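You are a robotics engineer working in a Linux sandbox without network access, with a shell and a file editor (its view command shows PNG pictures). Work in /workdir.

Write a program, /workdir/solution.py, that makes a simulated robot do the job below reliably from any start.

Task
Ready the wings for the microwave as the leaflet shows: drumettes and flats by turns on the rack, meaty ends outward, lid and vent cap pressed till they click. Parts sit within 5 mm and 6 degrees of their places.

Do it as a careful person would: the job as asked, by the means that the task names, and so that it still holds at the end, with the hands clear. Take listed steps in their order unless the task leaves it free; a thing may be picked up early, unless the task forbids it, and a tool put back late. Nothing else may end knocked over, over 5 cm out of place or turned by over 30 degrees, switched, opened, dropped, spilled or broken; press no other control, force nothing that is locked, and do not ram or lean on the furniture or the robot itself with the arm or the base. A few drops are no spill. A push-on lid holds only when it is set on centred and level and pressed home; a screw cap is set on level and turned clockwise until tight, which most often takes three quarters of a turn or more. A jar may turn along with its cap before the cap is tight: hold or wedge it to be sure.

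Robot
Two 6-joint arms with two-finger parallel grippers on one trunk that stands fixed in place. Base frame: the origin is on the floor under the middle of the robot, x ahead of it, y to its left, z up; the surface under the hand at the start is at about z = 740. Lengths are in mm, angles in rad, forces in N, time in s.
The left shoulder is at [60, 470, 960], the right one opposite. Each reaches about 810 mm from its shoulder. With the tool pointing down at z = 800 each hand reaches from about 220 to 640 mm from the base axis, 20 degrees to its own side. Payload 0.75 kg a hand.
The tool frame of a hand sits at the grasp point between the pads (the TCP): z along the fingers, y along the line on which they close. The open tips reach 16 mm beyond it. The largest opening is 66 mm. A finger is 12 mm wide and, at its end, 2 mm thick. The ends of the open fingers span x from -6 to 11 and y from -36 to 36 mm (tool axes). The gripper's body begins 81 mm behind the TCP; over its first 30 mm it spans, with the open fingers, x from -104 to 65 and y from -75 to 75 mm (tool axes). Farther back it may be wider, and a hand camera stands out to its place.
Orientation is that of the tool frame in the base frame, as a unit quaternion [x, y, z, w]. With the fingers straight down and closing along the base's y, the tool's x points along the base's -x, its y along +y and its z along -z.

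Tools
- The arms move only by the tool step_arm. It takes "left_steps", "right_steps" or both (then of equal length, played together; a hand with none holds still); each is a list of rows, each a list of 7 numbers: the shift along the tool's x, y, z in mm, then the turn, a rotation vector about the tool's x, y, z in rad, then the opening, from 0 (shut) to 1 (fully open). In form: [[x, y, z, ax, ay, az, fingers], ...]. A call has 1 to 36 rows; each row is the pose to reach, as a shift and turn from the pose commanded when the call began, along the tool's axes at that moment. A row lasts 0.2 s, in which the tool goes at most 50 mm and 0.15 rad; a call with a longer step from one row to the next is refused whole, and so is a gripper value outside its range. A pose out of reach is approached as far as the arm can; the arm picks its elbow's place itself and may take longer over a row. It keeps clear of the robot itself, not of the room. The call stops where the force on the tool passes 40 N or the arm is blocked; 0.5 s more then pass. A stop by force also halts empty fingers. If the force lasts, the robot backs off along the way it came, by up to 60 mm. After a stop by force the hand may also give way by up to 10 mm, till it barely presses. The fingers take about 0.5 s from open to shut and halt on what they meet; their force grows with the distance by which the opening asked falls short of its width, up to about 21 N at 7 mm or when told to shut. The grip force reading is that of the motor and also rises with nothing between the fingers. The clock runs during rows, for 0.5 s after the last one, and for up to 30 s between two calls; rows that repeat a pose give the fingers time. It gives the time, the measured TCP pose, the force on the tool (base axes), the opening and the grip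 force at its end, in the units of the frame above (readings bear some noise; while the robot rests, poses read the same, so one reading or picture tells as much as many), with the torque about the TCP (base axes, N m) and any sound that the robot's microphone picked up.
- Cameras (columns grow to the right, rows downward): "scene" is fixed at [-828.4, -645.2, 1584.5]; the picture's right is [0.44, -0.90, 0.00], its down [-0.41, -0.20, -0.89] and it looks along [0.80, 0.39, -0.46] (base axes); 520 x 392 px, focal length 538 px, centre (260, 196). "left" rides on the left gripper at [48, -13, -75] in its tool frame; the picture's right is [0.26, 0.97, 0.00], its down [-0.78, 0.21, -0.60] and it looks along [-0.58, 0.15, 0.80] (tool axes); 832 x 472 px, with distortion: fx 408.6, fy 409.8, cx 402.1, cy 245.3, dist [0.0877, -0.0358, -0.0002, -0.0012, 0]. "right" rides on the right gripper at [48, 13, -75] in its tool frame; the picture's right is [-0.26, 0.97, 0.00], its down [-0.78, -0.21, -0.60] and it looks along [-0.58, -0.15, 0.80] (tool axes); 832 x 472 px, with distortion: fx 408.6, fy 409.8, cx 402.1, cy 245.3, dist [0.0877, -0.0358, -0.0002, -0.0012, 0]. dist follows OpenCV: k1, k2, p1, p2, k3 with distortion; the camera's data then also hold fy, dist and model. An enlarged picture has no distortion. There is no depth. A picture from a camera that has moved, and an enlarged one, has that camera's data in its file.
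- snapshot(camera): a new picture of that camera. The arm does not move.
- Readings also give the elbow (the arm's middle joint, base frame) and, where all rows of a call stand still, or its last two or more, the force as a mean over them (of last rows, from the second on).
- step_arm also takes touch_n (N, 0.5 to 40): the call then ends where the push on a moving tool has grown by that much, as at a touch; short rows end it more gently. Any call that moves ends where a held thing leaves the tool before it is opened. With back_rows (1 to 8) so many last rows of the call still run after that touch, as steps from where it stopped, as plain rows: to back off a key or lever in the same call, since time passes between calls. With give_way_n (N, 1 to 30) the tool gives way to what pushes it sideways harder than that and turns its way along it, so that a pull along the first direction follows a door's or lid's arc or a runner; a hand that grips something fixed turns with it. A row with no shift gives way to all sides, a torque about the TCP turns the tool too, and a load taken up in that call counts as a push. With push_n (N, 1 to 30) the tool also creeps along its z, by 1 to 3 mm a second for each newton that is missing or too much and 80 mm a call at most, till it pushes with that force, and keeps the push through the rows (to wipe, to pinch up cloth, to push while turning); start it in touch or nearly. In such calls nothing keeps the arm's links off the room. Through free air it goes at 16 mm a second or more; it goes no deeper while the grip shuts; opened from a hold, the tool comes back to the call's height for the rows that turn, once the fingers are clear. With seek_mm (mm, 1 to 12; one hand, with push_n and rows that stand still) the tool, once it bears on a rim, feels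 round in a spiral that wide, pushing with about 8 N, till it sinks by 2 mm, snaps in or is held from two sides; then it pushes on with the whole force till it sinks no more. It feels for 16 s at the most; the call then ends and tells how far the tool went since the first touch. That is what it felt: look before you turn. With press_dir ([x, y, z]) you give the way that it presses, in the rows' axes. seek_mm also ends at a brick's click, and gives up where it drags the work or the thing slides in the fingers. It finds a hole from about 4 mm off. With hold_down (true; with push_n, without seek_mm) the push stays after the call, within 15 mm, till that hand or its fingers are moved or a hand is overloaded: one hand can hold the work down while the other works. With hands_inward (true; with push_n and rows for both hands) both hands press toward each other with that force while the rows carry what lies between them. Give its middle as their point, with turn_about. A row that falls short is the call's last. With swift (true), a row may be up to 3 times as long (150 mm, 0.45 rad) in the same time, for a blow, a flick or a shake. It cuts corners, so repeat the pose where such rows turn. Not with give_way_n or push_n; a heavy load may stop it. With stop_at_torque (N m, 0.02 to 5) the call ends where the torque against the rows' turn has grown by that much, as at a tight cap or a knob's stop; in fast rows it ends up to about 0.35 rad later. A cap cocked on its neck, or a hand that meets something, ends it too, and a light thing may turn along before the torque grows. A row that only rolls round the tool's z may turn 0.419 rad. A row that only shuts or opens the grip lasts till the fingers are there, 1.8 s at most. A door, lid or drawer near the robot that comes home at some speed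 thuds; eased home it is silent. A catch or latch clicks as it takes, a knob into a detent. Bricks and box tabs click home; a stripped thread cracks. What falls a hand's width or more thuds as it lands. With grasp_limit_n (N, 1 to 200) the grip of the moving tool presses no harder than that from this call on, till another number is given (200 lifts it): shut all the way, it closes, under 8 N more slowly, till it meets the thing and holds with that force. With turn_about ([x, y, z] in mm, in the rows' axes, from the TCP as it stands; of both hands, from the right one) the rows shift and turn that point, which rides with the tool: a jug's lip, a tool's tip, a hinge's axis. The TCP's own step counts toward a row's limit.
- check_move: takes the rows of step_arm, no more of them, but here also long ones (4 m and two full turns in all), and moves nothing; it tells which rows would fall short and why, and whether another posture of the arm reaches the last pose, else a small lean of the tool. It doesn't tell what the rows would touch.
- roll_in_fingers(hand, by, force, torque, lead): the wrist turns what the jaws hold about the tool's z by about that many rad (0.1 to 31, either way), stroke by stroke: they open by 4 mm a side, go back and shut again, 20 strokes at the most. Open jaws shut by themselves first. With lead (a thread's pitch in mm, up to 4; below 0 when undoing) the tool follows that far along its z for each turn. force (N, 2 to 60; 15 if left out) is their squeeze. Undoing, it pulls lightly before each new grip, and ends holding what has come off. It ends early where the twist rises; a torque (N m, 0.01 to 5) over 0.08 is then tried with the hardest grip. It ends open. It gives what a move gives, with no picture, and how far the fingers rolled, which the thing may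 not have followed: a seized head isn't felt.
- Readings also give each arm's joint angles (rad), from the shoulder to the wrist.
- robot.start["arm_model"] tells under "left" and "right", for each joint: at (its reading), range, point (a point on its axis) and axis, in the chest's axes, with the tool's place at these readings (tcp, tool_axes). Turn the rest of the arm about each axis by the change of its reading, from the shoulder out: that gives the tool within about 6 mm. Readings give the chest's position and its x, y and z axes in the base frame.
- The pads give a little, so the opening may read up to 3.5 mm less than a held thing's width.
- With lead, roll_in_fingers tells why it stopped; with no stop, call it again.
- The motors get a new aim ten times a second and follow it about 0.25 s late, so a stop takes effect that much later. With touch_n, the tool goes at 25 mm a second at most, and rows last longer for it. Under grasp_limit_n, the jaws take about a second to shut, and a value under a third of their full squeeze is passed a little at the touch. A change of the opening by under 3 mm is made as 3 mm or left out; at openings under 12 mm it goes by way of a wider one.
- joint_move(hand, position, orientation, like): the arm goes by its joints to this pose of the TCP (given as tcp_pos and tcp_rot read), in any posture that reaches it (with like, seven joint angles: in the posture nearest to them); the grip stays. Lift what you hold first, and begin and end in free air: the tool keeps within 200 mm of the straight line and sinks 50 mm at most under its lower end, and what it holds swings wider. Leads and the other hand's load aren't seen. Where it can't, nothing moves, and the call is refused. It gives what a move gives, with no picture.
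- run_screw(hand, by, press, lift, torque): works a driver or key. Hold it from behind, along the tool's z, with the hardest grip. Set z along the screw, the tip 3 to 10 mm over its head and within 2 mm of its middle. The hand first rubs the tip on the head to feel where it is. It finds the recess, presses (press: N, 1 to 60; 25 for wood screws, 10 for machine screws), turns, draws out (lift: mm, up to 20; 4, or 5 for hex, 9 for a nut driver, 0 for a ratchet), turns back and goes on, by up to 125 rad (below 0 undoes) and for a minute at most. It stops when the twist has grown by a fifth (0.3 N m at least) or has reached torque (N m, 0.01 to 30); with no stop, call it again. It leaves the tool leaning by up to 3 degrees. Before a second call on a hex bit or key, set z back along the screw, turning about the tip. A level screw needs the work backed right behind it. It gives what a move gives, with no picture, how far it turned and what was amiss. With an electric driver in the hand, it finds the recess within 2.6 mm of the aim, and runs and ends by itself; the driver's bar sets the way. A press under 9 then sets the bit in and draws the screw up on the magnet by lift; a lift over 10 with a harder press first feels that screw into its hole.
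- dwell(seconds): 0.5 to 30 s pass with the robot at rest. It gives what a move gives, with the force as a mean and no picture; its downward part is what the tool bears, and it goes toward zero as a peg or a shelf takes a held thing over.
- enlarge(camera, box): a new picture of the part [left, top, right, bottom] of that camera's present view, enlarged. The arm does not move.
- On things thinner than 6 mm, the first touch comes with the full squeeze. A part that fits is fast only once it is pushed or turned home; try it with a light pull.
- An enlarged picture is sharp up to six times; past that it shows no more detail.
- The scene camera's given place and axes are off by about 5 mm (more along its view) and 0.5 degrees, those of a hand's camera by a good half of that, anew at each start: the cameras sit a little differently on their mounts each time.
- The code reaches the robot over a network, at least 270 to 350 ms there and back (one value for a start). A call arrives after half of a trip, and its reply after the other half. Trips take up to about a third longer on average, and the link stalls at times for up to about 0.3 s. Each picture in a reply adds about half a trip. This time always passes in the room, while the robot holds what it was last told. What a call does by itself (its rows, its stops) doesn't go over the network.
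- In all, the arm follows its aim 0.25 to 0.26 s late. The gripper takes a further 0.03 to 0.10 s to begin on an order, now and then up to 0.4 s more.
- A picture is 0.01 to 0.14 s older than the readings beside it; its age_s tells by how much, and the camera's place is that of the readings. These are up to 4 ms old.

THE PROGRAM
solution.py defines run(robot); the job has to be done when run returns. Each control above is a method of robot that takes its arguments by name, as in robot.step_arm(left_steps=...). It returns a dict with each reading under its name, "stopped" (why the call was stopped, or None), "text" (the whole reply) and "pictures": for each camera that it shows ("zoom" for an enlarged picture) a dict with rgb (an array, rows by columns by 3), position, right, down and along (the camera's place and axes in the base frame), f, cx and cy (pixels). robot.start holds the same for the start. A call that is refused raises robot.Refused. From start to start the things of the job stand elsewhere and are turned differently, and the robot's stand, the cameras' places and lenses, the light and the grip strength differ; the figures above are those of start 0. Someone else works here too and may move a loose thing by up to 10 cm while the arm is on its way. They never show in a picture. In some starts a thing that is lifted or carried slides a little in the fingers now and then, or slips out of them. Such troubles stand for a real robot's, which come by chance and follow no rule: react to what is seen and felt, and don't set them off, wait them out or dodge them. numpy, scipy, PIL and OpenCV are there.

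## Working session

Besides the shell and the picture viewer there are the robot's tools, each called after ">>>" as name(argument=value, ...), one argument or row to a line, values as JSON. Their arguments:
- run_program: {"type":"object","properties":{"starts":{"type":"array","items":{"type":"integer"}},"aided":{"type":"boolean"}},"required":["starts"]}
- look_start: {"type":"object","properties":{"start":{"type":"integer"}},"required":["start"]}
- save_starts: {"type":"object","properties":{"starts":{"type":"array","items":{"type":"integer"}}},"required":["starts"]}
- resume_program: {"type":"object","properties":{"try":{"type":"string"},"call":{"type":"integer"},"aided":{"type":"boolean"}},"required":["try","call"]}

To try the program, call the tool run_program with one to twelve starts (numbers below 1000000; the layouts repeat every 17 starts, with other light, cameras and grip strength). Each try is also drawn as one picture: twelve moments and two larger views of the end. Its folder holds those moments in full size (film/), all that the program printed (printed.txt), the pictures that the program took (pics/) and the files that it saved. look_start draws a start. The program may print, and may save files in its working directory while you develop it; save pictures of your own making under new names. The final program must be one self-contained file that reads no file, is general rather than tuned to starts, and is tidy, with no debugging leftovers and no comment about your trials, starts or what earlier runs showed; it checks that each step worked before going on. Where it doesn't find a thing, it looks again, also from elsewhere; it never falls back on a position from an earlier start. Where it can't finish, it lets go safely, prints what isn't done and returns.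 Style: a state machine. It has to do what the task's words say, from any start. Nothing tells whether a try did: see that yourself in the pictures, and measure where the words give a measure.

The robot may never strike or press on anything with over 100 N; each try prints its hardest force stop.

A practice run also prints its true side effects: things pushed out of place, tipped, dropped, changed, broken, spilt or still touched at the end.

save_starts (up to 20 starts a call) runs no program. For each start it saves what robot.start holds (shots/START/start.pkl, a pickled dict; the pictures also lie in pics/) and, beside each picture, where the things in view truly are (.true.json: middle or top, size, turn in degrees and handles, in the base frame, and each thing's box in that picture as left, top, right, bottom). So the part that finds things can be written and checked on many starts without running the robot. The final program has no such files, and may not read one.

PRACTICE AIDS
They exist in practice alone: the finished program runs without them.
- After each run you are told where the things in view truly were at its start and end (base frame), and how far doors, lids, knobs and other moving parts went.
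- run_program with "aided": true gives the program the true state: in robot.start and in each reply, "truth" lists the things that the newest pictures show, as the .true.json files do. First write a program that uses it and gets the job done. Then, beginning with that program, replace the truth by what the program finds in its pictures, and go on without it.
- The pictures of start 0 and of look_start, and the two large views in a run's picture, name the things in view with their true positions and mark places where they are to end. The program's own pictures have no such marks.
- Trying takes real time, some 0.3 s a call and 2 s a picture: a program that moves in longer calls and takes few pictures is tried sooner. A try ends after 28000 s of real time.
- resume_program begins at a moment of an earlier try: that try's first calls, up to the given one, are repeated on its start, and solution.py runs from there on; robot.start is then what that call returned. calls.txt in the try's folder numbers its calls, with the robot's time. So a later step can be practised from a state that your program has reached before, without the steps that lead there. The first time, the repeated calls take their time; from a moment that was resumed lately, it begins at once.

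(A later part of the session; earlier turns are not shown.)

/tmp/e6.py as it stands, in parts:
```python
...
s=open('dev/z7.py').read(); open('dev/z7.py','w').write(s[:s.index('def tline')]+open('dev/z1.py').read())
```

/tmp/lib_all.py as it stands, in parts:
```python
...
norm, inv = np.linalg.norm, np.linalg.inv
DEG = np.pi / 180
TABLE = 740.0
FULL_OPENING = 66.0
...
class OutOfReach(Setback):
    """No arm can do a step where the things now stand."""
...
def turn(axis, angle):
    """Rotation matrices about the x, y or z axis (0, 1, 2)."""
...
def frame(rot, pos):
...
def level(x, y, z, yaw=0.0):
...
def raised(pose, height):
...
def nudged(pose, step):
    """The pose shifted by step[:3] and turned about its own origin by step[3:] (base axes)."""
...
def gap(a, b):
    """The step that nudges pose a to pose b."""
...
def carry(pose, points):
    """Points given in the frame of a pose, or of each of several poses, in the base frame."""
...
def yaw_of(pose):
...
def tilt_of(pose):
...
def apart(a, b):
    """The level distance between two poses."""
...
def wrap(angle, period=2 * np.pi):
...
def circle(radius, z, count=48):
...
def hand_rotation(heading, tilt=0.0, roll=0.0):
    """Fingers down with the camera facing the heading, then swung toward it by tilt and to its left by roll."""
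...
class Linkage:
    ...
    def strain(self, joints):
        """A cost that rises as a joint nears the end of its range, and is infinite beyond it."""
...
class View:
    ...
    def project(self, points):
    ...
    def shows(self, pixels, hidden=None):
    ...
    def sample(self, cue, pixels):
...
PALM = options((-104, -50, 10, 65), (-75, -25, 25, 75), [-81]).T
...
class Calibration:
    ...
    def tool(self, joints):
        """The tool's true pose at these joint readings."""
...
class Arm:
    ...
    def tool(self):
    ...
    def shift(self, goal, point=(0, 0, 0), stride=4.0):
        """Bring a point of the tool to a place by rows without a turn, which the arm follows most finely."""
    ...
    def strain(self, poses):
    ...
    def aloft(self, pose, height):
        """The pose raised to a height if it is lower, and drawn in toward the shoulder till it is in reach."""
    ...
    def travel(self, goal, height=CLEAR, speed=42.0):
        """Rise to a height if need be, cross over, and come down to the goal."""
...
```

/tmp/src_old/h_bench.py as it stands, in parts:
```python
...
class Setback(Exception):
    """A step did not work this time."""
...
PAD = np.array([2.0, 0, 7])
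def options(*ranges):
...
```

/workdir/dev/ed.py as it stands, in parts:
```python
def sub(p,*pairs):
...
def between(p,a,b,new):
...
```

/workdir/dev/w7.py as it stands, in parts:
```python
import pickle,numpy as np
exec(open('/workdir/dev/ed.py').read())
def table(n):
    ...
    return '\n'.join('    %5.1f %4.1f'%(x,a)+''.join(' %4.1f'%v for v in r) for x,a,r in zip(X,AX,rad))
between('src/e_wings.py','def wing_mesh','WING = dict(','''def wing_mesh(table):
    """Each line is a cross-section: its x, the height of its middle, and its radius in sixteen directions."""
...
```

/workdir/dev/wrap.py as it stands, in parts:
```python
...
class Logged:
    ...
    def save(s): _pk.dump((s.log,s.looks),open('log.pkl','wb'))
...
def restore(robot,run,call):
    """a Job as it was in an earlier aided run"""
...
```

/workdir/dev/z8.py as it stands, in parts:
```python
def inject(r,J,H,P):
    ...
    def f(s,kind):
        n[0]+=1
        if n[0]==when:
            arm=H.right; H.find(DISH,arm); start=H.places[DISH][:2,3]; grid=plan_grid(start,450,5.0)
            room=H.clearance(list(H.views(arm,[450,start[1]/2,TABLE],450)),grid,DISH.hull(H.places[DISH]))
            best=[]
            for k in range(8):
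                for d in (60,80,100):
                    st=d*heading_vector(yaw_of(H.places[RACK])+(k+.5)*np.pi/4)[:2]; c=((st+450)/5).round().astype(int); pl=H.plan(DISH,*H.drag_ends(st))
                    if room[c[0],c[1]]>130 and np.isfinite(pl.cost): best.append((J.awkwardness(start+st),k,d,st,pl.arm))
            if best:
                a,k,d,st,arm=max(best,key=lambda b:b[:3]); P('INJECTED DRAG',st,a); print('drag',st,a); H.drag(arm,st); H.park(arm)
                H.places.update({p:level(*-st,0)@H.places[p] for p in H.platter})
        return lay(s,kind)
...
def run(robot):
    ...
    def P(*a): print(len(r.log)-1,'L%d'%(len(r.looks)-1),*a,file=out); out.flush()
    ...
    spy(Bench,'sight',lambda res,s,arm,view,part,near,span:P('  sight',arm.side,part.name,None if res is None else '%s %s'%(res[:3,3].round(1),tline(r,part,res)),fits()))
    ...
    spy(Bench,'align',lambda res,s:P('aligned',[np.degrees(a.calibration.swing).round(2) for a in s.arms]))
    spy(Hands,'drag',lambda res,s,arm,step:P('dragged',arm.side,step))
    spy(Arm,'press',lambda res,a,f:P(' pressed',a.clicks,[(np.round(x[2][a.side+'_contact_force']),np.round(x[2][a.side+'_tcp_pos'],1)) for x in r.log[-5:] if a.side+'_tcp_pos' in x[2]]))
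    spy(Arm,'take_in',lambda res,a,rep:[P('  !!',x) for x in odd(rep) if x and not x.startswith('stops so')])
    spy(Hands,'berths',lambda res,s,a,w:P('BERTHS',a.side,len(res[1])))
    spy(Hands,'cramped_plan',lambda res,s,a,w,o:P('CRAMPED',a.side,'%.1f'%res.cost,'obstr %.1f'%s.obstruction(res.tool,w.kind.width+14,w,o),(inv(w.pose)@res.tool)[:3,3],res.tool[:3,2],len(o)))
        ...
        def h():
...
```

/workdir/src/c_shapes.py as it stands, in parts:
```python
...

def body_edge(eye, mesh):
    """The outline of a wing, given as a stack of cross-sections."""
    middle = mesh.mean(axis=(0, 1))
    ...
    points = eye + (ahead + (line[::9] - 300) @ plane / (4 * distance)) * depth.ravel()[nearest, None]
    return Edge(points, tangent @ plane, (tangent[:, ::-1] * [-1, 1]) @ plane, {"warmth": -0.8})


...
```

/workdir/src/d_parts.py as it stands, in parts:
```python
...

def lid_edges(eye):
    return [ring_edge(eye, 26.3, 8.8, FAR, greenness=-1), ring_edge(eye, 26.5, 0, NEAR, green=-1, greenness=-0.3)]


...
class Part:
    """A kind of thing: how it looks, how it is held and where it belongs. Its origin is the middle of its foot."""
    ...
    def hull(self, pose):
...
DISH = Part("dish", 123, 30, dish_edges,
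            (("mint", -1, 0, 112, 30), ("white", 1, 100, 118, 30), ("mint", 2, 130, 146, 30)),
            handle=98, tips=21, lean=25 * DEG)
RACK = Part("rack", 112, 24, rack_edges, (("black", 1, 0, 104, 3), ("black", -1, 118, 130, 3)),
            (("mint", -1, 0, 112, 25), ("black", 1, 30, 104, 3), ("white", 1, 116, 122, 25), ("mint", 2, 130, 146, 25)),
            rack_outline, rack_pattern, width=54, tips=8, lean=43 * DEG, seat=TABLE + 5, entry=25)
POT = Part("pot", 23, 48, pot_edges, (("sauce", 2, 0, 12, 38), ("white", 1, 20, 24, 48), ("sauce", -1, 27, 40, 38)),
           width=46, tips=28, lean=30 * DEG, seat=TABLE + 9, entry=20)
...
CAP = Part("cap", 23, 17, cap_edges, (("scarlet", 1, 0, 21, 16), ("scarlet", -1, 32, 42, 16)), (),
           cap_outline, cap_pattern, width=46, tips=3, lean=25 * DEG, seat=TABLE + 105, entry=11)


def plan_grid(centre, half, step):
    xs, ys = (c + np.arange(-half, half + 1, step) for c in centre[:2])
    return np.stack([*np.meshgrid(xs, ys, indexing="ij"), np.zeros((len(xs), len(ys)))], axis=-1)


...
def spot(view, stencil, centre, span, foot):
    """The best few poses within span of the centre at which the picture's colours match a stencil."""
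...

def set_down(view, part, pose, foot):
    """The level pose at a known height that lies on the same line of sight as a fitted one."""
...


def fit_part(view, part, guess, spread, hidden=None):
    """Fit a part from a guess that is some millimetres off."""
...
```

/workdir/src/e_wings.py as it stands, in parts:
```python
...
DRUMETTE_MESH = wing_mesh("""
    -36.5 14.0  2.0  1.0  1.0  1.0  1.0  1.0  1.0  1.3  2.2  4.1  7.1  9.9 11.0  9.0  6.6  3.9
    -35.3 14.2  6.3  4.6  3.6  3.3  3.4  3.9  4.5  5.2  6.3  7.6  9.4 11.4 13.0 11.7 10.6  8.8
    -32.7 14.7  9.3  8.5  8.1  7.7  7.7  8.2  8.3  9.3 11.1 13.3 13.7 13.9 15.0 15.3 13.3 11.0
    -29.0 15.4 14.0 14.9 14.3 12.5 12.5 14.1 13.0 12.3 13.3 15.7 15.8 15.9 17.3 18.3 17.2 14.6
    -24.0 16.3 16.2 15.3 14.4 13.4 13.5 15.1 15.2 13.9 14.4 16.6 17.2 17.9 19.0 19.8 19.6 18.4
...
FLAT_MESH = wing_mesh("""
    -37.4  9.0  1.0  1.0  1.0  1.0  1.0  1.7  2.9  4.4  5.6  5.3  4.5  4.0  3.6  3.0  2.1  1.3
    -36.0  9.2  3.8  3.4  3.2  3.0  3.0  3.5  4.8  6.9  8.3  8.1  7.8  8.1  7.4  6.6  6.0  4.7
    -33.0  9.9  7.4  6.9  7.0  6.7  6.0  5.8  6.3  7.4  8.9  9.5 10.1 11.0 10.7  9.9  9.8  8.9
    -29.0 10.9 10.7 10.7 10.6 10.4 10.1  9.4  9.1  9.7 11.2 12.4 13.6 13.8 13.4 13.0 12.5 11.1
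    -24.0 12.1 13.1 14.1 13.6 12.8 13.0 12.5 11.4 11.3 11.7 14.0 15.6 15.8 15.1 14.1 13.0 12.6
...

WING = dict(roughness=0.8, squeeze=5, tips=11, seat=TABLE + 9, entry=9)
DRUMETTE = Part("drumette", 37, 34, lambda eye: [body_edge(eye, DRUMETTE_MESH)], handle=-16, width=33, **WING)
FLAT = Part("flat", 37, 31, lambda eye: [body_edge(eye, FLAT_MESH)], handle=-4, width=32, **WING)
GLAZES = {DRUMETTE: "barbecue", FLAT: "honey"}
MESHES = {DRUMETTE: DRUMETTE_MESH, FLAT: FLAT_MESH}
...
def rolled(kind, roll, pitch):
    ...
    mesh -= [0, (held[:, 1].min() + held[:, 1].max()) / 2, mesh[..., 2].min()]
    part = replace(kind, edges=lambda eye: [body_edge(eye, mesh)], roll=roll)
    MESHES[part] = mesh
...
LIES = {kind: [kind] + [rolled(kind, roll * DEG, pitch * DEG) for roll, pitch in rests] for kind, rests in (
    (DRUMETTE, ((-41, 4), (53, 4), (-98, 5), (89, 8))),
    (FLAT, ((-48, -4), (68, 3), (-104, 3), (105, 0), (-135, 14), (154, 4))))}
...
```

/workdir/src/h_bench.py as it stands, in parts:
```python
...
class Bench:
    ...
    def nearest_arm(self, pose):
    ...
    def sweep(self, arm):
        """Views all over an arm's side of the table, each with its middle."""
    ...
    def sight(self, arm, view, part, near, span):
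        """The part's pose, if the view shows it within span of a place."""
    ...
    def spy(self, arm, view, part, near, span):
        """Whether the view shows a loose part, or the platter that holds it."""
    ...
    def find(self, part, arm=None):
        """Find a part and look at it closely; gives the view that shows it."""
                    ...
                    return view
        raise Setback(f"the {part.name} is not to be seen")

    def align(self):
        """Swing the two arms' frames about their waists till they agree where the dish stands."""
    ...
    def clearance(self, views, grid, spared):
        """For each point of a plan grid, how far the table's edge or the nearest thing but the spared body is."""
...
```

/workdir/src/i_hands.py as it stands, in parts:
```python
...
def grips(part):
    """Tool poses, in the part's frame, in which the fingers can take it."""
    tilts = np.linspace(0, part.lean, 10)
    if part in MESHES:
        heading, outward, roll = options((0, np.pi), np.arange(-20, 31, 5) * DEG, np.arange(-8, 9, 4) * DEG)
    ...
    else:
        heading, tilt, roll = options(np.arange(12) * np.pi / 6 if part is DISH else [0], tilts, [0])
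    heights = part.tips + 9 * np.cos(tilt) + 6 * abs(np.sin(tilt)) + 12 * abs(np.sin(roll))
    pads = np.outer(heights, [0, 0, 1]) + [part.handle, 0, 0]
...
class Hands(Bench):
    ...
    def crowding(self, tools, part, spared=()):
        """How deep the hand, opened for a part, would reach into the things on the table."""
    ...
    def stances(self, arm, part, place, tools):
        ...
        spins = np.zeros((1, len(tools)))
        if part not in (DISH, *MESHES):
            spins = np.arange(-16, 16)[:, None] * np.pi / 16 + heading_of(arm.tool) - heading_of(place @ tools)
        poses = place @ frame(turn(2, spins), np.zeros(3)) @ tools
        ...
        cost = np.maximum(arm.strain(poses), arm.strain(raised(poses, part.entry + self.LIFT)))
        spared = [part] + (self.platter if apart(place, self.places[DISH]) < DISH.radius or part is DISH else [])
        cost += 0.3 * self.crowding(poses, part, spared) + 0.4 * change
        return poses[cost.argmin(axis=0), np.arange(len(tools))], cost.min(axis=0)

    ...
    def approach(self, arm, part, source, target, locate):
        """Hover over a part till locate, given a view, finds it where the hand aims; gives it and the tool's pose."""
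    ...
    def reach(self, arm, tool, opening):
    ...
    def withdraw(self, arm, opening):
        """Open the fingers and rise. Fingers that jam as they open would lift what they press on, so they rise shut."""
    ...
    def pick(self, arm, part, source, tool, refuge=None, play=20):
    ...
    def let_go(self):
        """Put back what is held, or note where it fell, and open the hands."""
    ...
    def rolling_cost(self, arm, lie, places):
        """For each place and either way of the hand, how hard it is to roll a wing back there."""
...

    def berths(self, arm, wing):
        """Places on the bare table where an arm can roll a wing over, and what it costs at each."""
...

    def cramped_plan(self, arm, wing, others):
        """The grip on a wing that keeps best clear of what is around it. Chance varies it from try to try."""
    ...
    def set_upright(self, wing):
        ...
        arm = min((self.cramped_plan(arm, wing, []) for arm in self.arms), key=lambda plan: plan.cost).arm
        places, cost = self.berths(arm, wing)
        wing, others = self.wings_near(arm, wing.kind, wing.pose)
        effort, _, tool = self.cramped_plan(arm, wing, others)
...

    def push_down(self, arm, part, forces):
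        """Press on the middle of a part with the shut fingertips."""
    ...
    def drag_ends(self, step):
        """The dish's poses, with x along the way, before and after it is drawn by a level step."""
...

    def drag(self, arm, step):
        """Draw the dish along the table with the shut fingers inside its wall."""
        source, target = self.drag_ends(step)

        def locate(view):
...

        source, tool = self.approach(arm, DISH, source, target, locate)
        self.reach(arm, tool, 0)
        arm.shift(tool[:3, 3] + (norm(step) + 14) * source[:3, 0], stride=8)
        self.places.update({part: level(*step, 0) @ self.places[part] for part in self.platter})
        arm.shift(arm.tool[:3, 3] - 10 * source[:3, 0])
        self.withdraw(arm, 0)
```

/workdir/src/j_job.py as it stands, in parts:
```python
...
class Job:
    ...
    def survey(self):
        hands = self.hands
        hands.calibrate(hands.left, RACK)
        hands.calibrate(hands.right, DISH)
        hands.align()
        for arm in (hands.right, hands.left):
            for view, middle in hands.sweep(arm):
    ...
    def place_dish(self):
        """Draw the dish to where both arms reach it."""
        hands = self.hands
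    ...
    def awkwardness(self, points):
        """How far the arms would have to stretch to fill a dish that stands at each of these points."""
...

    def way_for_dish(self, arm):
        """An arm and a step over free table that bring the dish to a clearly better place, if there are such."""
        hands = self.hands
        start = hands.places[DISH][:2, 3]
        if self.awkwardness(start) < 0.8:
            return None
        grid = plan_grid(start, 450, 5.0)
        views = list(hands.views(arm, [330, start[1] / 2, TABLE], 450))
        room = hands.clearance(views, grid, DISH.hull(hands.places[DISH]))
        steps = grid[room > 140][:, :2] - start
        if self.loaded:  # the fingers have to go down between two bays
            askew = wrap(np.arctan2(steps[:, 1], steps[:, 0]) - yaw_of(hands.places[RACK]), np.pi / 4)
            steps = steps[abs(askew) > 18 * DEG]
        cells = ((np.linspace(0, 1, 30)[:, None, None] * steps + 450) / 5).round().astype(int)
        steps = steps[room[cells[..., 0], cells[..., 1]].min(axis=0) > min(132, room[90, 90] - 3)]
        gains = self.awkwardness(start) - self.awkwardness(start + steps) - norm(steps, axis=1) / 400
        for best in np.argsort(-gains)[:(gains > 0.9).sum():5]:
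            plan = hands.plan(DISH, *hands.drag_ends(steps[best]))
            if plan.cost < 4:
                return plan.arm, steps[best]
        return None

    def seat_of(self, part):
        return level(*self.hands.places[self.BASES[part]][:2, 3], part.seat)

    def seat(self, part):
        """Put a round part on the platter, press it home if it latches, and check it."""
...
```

```bash
cd /workdir; cat > /tmp/e.py <<'E'
exec(open('/workdir/dev/ed.py').read())
sub('src/d_parts.py','''def lid_edges(eye):''','''def tipped_edges(eye):
    ends = np.array([np.roll(circle(23, x, 24), 1, axis=1) + [0, 0, 23] for x in (-24, 24)])
    return [body_edge(eye, ends, greenness=0.5, light=-0.5)]


def lid_edges(eye):''','''           cap_outline, cap_pattern, width=46, tips=3, lean=25 * DEG, seat=TABLE + 105, entry=11)
''','''           cap_outline, cap_pattern, width=46, tips=3, lean=25 * DEG, seat=TABLE + 105, entry=11)

# The dish is drawn by shut fingers inside its wall (DISH), or pushed by open ones from outside (WALL).
WALL = replace(DISH, handle=-142, width=46, tips=14, lean=12 * DEG)
# The pot on its side, with x toward its mouth.
TIPPED = Part("pot", 33, 46, tipped_edges, (("white", 1, 0, 18, 35), ("white", -1, 40, 50, 23)), roughness=0.5)
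''','''def set_down(view, part''','''def spot_tipped(view, centre, span, foot):
    """The pose of a pot that lies on its side within span of the centre, either way round, or None."""
    fits = [fit_part(view, TIPPED, guess @ level(0, 0, 0, yaw), [6, 6, 4, 0.02, 0.05, 0.3], view.hidden)
            for guess in spot(view, TIPPED.stencil, centre, span, foot) for yaw in np.arange(6) * np.pi / 6]
    fits = [fit for fit in fits if fit.share > 0.62 and fit.count > 30]
    return max(fits, key=lambda fit: fit.share).pose if fits else None


def mouth_ahead(view, pose):
    """How strongly a view tells that the tipped pot's reddish inside, and not its foot, lies toward +x."""
    end = np.sign(carry(inv(pose), view.eye)[0])
    face = carry(pose, np.roll(circle(12, 24 * end, 12), 1, axis=1) + [0, 0, 23])
    facing, pixels = pose[:3, 0] @ (view.eye - face[0]) / norm(view.eye - face[0]), view.project(face)
    return facing * (view.sample("red", pixels).mean() - 5) * view.shows(pixels).all() * (end * facing > 0.15)


def set_down(view, part''')
sub('src/c_shapes.py','''def body_edge(eye, mesh):
    """The outline of a wing, given as a stack of cross-sections."""''','''def body_edge(eye, mesh, **cues):
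    """The outline of a body that is given as a stack of cross-sections."""''','@ plane, {"warmth": -0.8})','@ plane, cues)')
sub('src/e_wings.py','''WING = dict(roughness''','''
def wing_edges(mesh):
    return lambda eye: [body_edge(eye, mesh, warmth=-0.8)]


WING = dict(roughness''','lambda eye: [body_edge(eye, DRUMETTE_MESH)]','wing_edges(DRUMETTE_MESH)','lambda eye: [body_edge(eye, FLAT_MESH)]','wing_edges(FLAT_MESH)',
'edges=lambda eye: [body_edge(eye, mesh)], roll','edges=wing_edges(mesh), roll')
sub('src/h_bench.py','''    def align(self):''','''    def tipped_pot(self, arm):
        """The pose of the pot if it lies on its side, as seen from several sides; otherwise None."""
        last, pose = self.places[POT][:3, 3], None
        for view, middle in itertools.chain(((view, last) for view in self.views(arm, last, 330, 2)), self.sweep(arm)):
            if self.sight(arm, view, POT, middle, 250) is not None:
                return None
            pose = spot_tipped(view, middle, 250, TABLE)
            if pose is not None:
                break
        steps, mouth = [], 0
        for view in [] if pose is None else self.views(arm, carry(pose, [0, 0, 23]), 240, 4, 0.3):
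            seen = spot_tipped(view, pose[:3, 3], 20, pose[2, 3])
            if seen is not None and abs(seen[:3, 0] @ pose[:3, 0]) > 0.95:
                seen = seen @ level(0, 0, 0, np.pi * (seen[:3, 0] @ pose[:3, 0] < 0))
                steps.append(gap(pose, seen))
                mouth += mouth_ahead(view, seen)
        if len(steps) < 2:
            return None
        return nudged(pose, np.mean(steps, axis=0)) @ level(0, 0, 0, np.pi * (mouth < 0))

    def align(self):''')
sub('src/i_hands.py','''        heading, tilt, roll = options(np.arange(12) * np.pi / 6 if part is DISH else [0], tilts, [0])
''','''        headings = {DISH: np.arange(12) * np.pi / 6, WALL: [0, np.pi]}.get(part, [0])
        heading, tilt, roll = options(headings, np.linspace(0, part.lean, 10), [0])
''','''    tilts = np.linspace(0, part.lean, 10)
''','','''        if part not in (DISH, *MESHES):
''','''        if not part.handle:
''','''        spared = [part] + (self.platter if apart(place, self.places[DISH]) < DISH.radius or part is DISH else [])
        cost += 0.3 * self.crowding(poses, part, spared) + 0.4 * change
''','''        at_platter = part in (DISH, WALL) or apart(place, self.places[DISH]) < DISH.radius
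        cost += 0.3 * self.crowding(poses, part, [part] + self.platter * int(at_platter)) + 0.4 * change
''')
between('src/i_hands.py','    def berths(','    def cramped_plan(','''    def berths(self, arm, part, pose):
        """Places on the bare table, turned every way, for a part at a pose; and how cramped and far each is."""
        middle = np.array([430, 0.7 * arm.linkage.shoulder[1], TABLE])
        grid = plan_grid(middle, 360, 5.0)
        room = self.clearance(list(self.views(arm, middle, 450)), grid, part.hull(pose))[::6, ::6]
        places = frame(turn(2, np.arange(12) * np.pi / 6), grid[::6, ::6][room > 65, None] + [0, 0, TABLE])
        cost = np.maximum(0, 140 - room[room > 65, None]) / 20 + apart(places, pose) / 500
        return places.reshape(-1, 4, 4), cost.ravel()

''')
sub('src/i_hands.py','''        places, cost = self.berths(arm, wing)
''','''        places, cost = self.berths(arm, wing.kind, wing.pose)
        cost += np.max([self.rolling_cost(arm, lie, places).min(axis=-1) for lie in LIES[wing.kind][3:5]], axis=0)
        places, cost = places[cost < 8], cost[cost < 8]
''','''    def push_down(''','''    def stand_pot_up(self):
        """If the pot lies on its side, take it with the hand leaning toward its foot, and set it upright."""
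        arm = self.nearest_arm(self.places[POT])
        lying = self.tipped_pot(arm)
        if lying is None:
            return
        self.places[POT], source = level(*lying[:3, 3]), lying @ frame(turn(1, np.pi / 2), [-24, 0, 23])
        places, cost = self.berths(arm, TIPPED, lying)
        lean, heading, left = options(np.array([25, 33, 41]) * DEG, (0, np.pi), np.array([0, 10, 20]) * DEG)
        tools = lying @ frame(hand_rotation(heading, -lean * np.cos(heading)), [6, 0, 22]) @ level(*-PAD)
        refuges = places[:, None] @ frame(turn(1, left), np.outer(left, [0, 0, 10]) + [0, 0, 1])
        cost = cost[:, None] + 3 * left
        for poses in (tools, refuges @ inv(source) @ tools):
            low = carry(poses, np.vstack([PALM, [75, 0, -75]]))[..., 2].min(axis=-1) < TABLE + 25
            cost = cost + np.where(low, np.inf, arm.strain(poses)) + 0.1 * self.crowding(poses, POT, [POT])
        if not np.isfinite(cost).any():
            raise OutOfReach("the pot has tipped over and cannot be stood up")
        best = np.unravel_index(np.argmin(cost), cost.shape)
        arm.travel(arm.aloft(raised(tools[best[1]], 60), 0))
        self.pick(arm, POT, source, tools[best[1]], refuges[best])
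        self.let_go()

    def push_down(''')
between('src/i_hands.py','    def drag(self','ZZZZ' ,'') if False else None
sub('src/i_hands.py','''    def drag(self, arm, step):
        """Draw the dish along the table with the shut fingers inside its wall."""
        source, target = self.drag_ends(step)
''','''    def drag(self, arm, hold, step):
        """Slide the dish along the table by a step, with the fingers inside it (DISH) or outside (WALL)."""
        source, target = self.drag_ends(step)
        opening = FULL_OPENING * (hold is WALL)
''','''        source, tool = self.approach(arm, DISH, source, target, locate)
        self.reach(arm, tool, 0)
''','''        source, tool = self.approach(arm, hold, source, target, locate)
        self.reach(arm, tool, opening)
''','''        arm.shift(arm.tool[:3, 3] - 10 * source[:3, 0])
        self.withdraw(arm, 0)''','''        arm.shift(arm.tool[:3, 3] - 10 * source[:3, 0])
        self.withdraw(arm, opening)''')
between('src/j_job.py','    def way_for_dish(','    def seat_of(','''    def way_for_dish(self, arm):
        """An arm, a hold and a step over free table that bring the dish to a clearly better place, or None."""
        hands = self.hands
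        start = hands.places[DISH][:2, 3]
        if self.awkwardness(start) < 0.8:
            return None
        grid = plan_grid(start, 450, 5.0)
        views = list(hands.views(arm, [330, start[1] / 2, TABLE], 450))
        room = hands.clearance(views, grid, DISH.hull(hands.places[DISH]))

        def room_at(steps):
            return room[tuple(np.moveaxis(((steps + 450) / 5).round().astype(int), -1, 0))]

        steps = grid[room > 140][:, :2] - start
        steps = steps[room_at(np.linspace(0, 1, 30)[:, None, None] * steps).min(axis=0) > min(132, room[90, 90] - 3)]
        gains = self.awkwardness(start) - self.awkwardness(start + steps) - norm(steps, axis=1) / 400
        for step in steps[np.argsort(-gains)[:(gains > 0.9).sum():3]]:
            askew = wrap(np.arctan2(step[1], step[0]) - yaw_of(hands.places[RACK]), np.pi / 4)
            between_wings, free_behind = abs(askew) > 18 * DEG, room_at(WALL.handle * step / norm(step)) > 50
            for hold, possible in ((DISH, between_wings or not self.loaded), (WALL, free_behind)):
                plan = hands.plan(hold, *hands.drag_ends(step))
                if possible and plan.cost < 4:
                    return plan.arm, hold, step
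        return None

''')
sub('src/j_job.py','''        hands = self.hands
        hands.find(part)
''','''        hands = self.hands
        if part is POT and POT in hands.astray:
            hands.stand_pot_up()
        hands.find(part)
''','"""Draw the dish to where both arms reach it."""','"""Slide the dish to where both arms reach it."""')
sub('src/h_bench.py','''        raise Setback(f"the {part.name} is not to be seen")
''','''        if part in self.places and part not in self.platter:
            self.astray.add(part)
        raise Setback(f"the {part.name} is not to be seen")
''')
for f in ('dev/z1.py','dev/z7.py','dev/z8.py'):
    sub(f,"lambda res,s,arm,step:P('dragged',arm.side,step)","lambda res,s,arm,hold,step:P('dragged',arm.side,hold.handle,step)","lambda res,s,a,w:P('BERTHS'","lambda res,s,a,*w:P('BERTHS'")
sub('dev/z8.py','H.drag(arm,st)','H.drag(arm,DISH,st)')
E
python3 /tmp/e.py; cat > dev/y1.py <<'E'

def run(robot):
    r,J,H=restore(robot,'034_start43',255)
    H.places[POT]=level(306,-171,740); H.astray.add(POT)
    spy(Bench,'tipped_pot',lambda res,s,a:print('tipped',None if res is None else (res[:3,3],yaw_of(res)/DEG,tilt_of(res)/DEG),r.truth['sauce pot']))
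    spy(Hands,'look_in_hand',lambda res,s,**k:print('held',s.hold.pose[:3,3],s.hold.arm.width,r.truth['sauce pot']['tilt']))
    spy(Hands,'put_back',lambda res,s:print('put back',s.hold.arm.tool[:3,2],s.hold.refuge[:3,2:].T,r.truth['sauce pot']))
    spy(Hands,'stand_pot_up',lambda res,s:print('stood',r.truth['sauce pot']))
    for k in range(3):
        try: H.let_go(); print(J.seat(POT)); break
        except Setback as e: print('setback',e)
    r.save()
E
dev/mk.sh y1.py
```

```text
2029 solution.py
```

>>> resume_program(
  try="034_start43",
  call=255,
  aided=true,
)

```text
start 43: the program ran to its end; ended at 848 s after 111 calls; force stops 0; side effects: none; picture: runs/036_start43/film.png
truly, at the start (base frame, mm): round baking dish middle [440.0, 10.0, 755.0], turned -86.0 degrees; crisping rack middle [667.0, 307.0, 752.0], turned -76.0 degrees; barbecue drumette middle [309.0, 432.0, 762.0], turned 9.0 degrees; honey wing flat middle [407.0, 376.0, 760.0], turned 2.0 degrees; barbecue drumette middle [324.0, 241.0, 762.0], turned -177.0 degrees; honey wing flat middle [412.0, 312.0, 760.0], turned 7.0 degrees; barbecue drumette middle [313.0, 368.0, 762.0], turned -172.0 degrees; honey wing flat middle [402.0, 440.0, 760.0], turned 0.0 degrees; barbecue drumette middle [320.0, 304.0, 762.0], turned 10.0 degrees; honey wing flat middle [418.0, 248.0, 760.0], turned -179.0 degrees; sauce pot middle [303.0, -173.0, 764.0], turned 60.0 degrees; splash cover middle [555.0, -360.0, 787.0], turned 91.0 degrees; sauce pot lid middle [374.0, -291.0, 751.0], turned 169.0 degrees; vent cap middle [350.0, -439.0, 748.0], turned -100.0 degrees; wing pan middle [363.0, 340.0, 747.0], turned -85.0 degrees
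truly, at the end (base frame, mm): round baking dish middle [382.0, 6.0, 755.0], turned -87.0 degrees; crisping rack middle [382.0, 5.0, 757.0], turned -76.0 degrees; barbecue drumette middle [309.0, 432.0, 762.0], turned 9.0 degrees; honey wing flat middle [407.0, 376.0, 760.0], turned 2.0 degrees; barbecue drumette middle [324.0, 241.0, 762.0], turned -177.0 degrees; honey wing flat middle [412.0, 312.0, 760.0], turned 7.0 degrees; barbecue drumette middle [313.0, 368.0, 762.0], turned -172.0 degrees; honey wing flat middle [402.0, 440.0, 760.0], turned 0.0 degrees; barbecue drumette middle [320.0, 304.0, 762.0], turned 10.0 degrees; honey wing flat middle [418.0, 248.0, 760.0], turned -179.0 degrees; sauce pot middle [253.0, -200.0, 763.0], turned 116.0 degrees; splash cover middle [555.0, -360.0, 787.0], turned 91.0 degrees; sauce pot lid middle [374.0, -291.0, 751.0], turned 169.0 degrees; wing pan middle [363.0, 340.0, 747.0], turned -85.0 degrees
tipped (array([ 255.74, -198.39,  738.75]), np.float64(-155.12150921931385), np.float64(1.298879728181384)) {'name': 'sauce pot', 'centre': [253.0, -200.0, 763.0], 'size': [46.0, 46.0, 48.0], 'yaw': 116.0, 'tilt': 90, 'foot_top_z': [731.0, 795.0]}
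setback the right arm stopped: out of reach
tipped (array([ 254.89, -198.7 ,  738.77]), np.float64(-153.78721117633063), np.float64(0.3599262146276481)) {'name': 'sauce pot', 'centre': [253.0, -200.0, 763.0], 'size': [46.0, 46.0, 48.0], 'yaw': 116.0, 'tilt': 90, 'foot_top_z': [731.0, 795.0]}
setback the right arm stopped: out of reach
tipped (array([ 255.79, -198.46,  738.41]), np.float64(-154.87969589866844), np.float64(0.916314859933169)) {'name': 'sauce pot', 'centre': [253.0, -200.0, 763.0], 'size': [46.0, 46.0, 48.0], 'yaw': 116.0, 'tilt': 90, 'foot_top_z': [731.0, 795.0]}
setback the right arm stopped: out of reach
```

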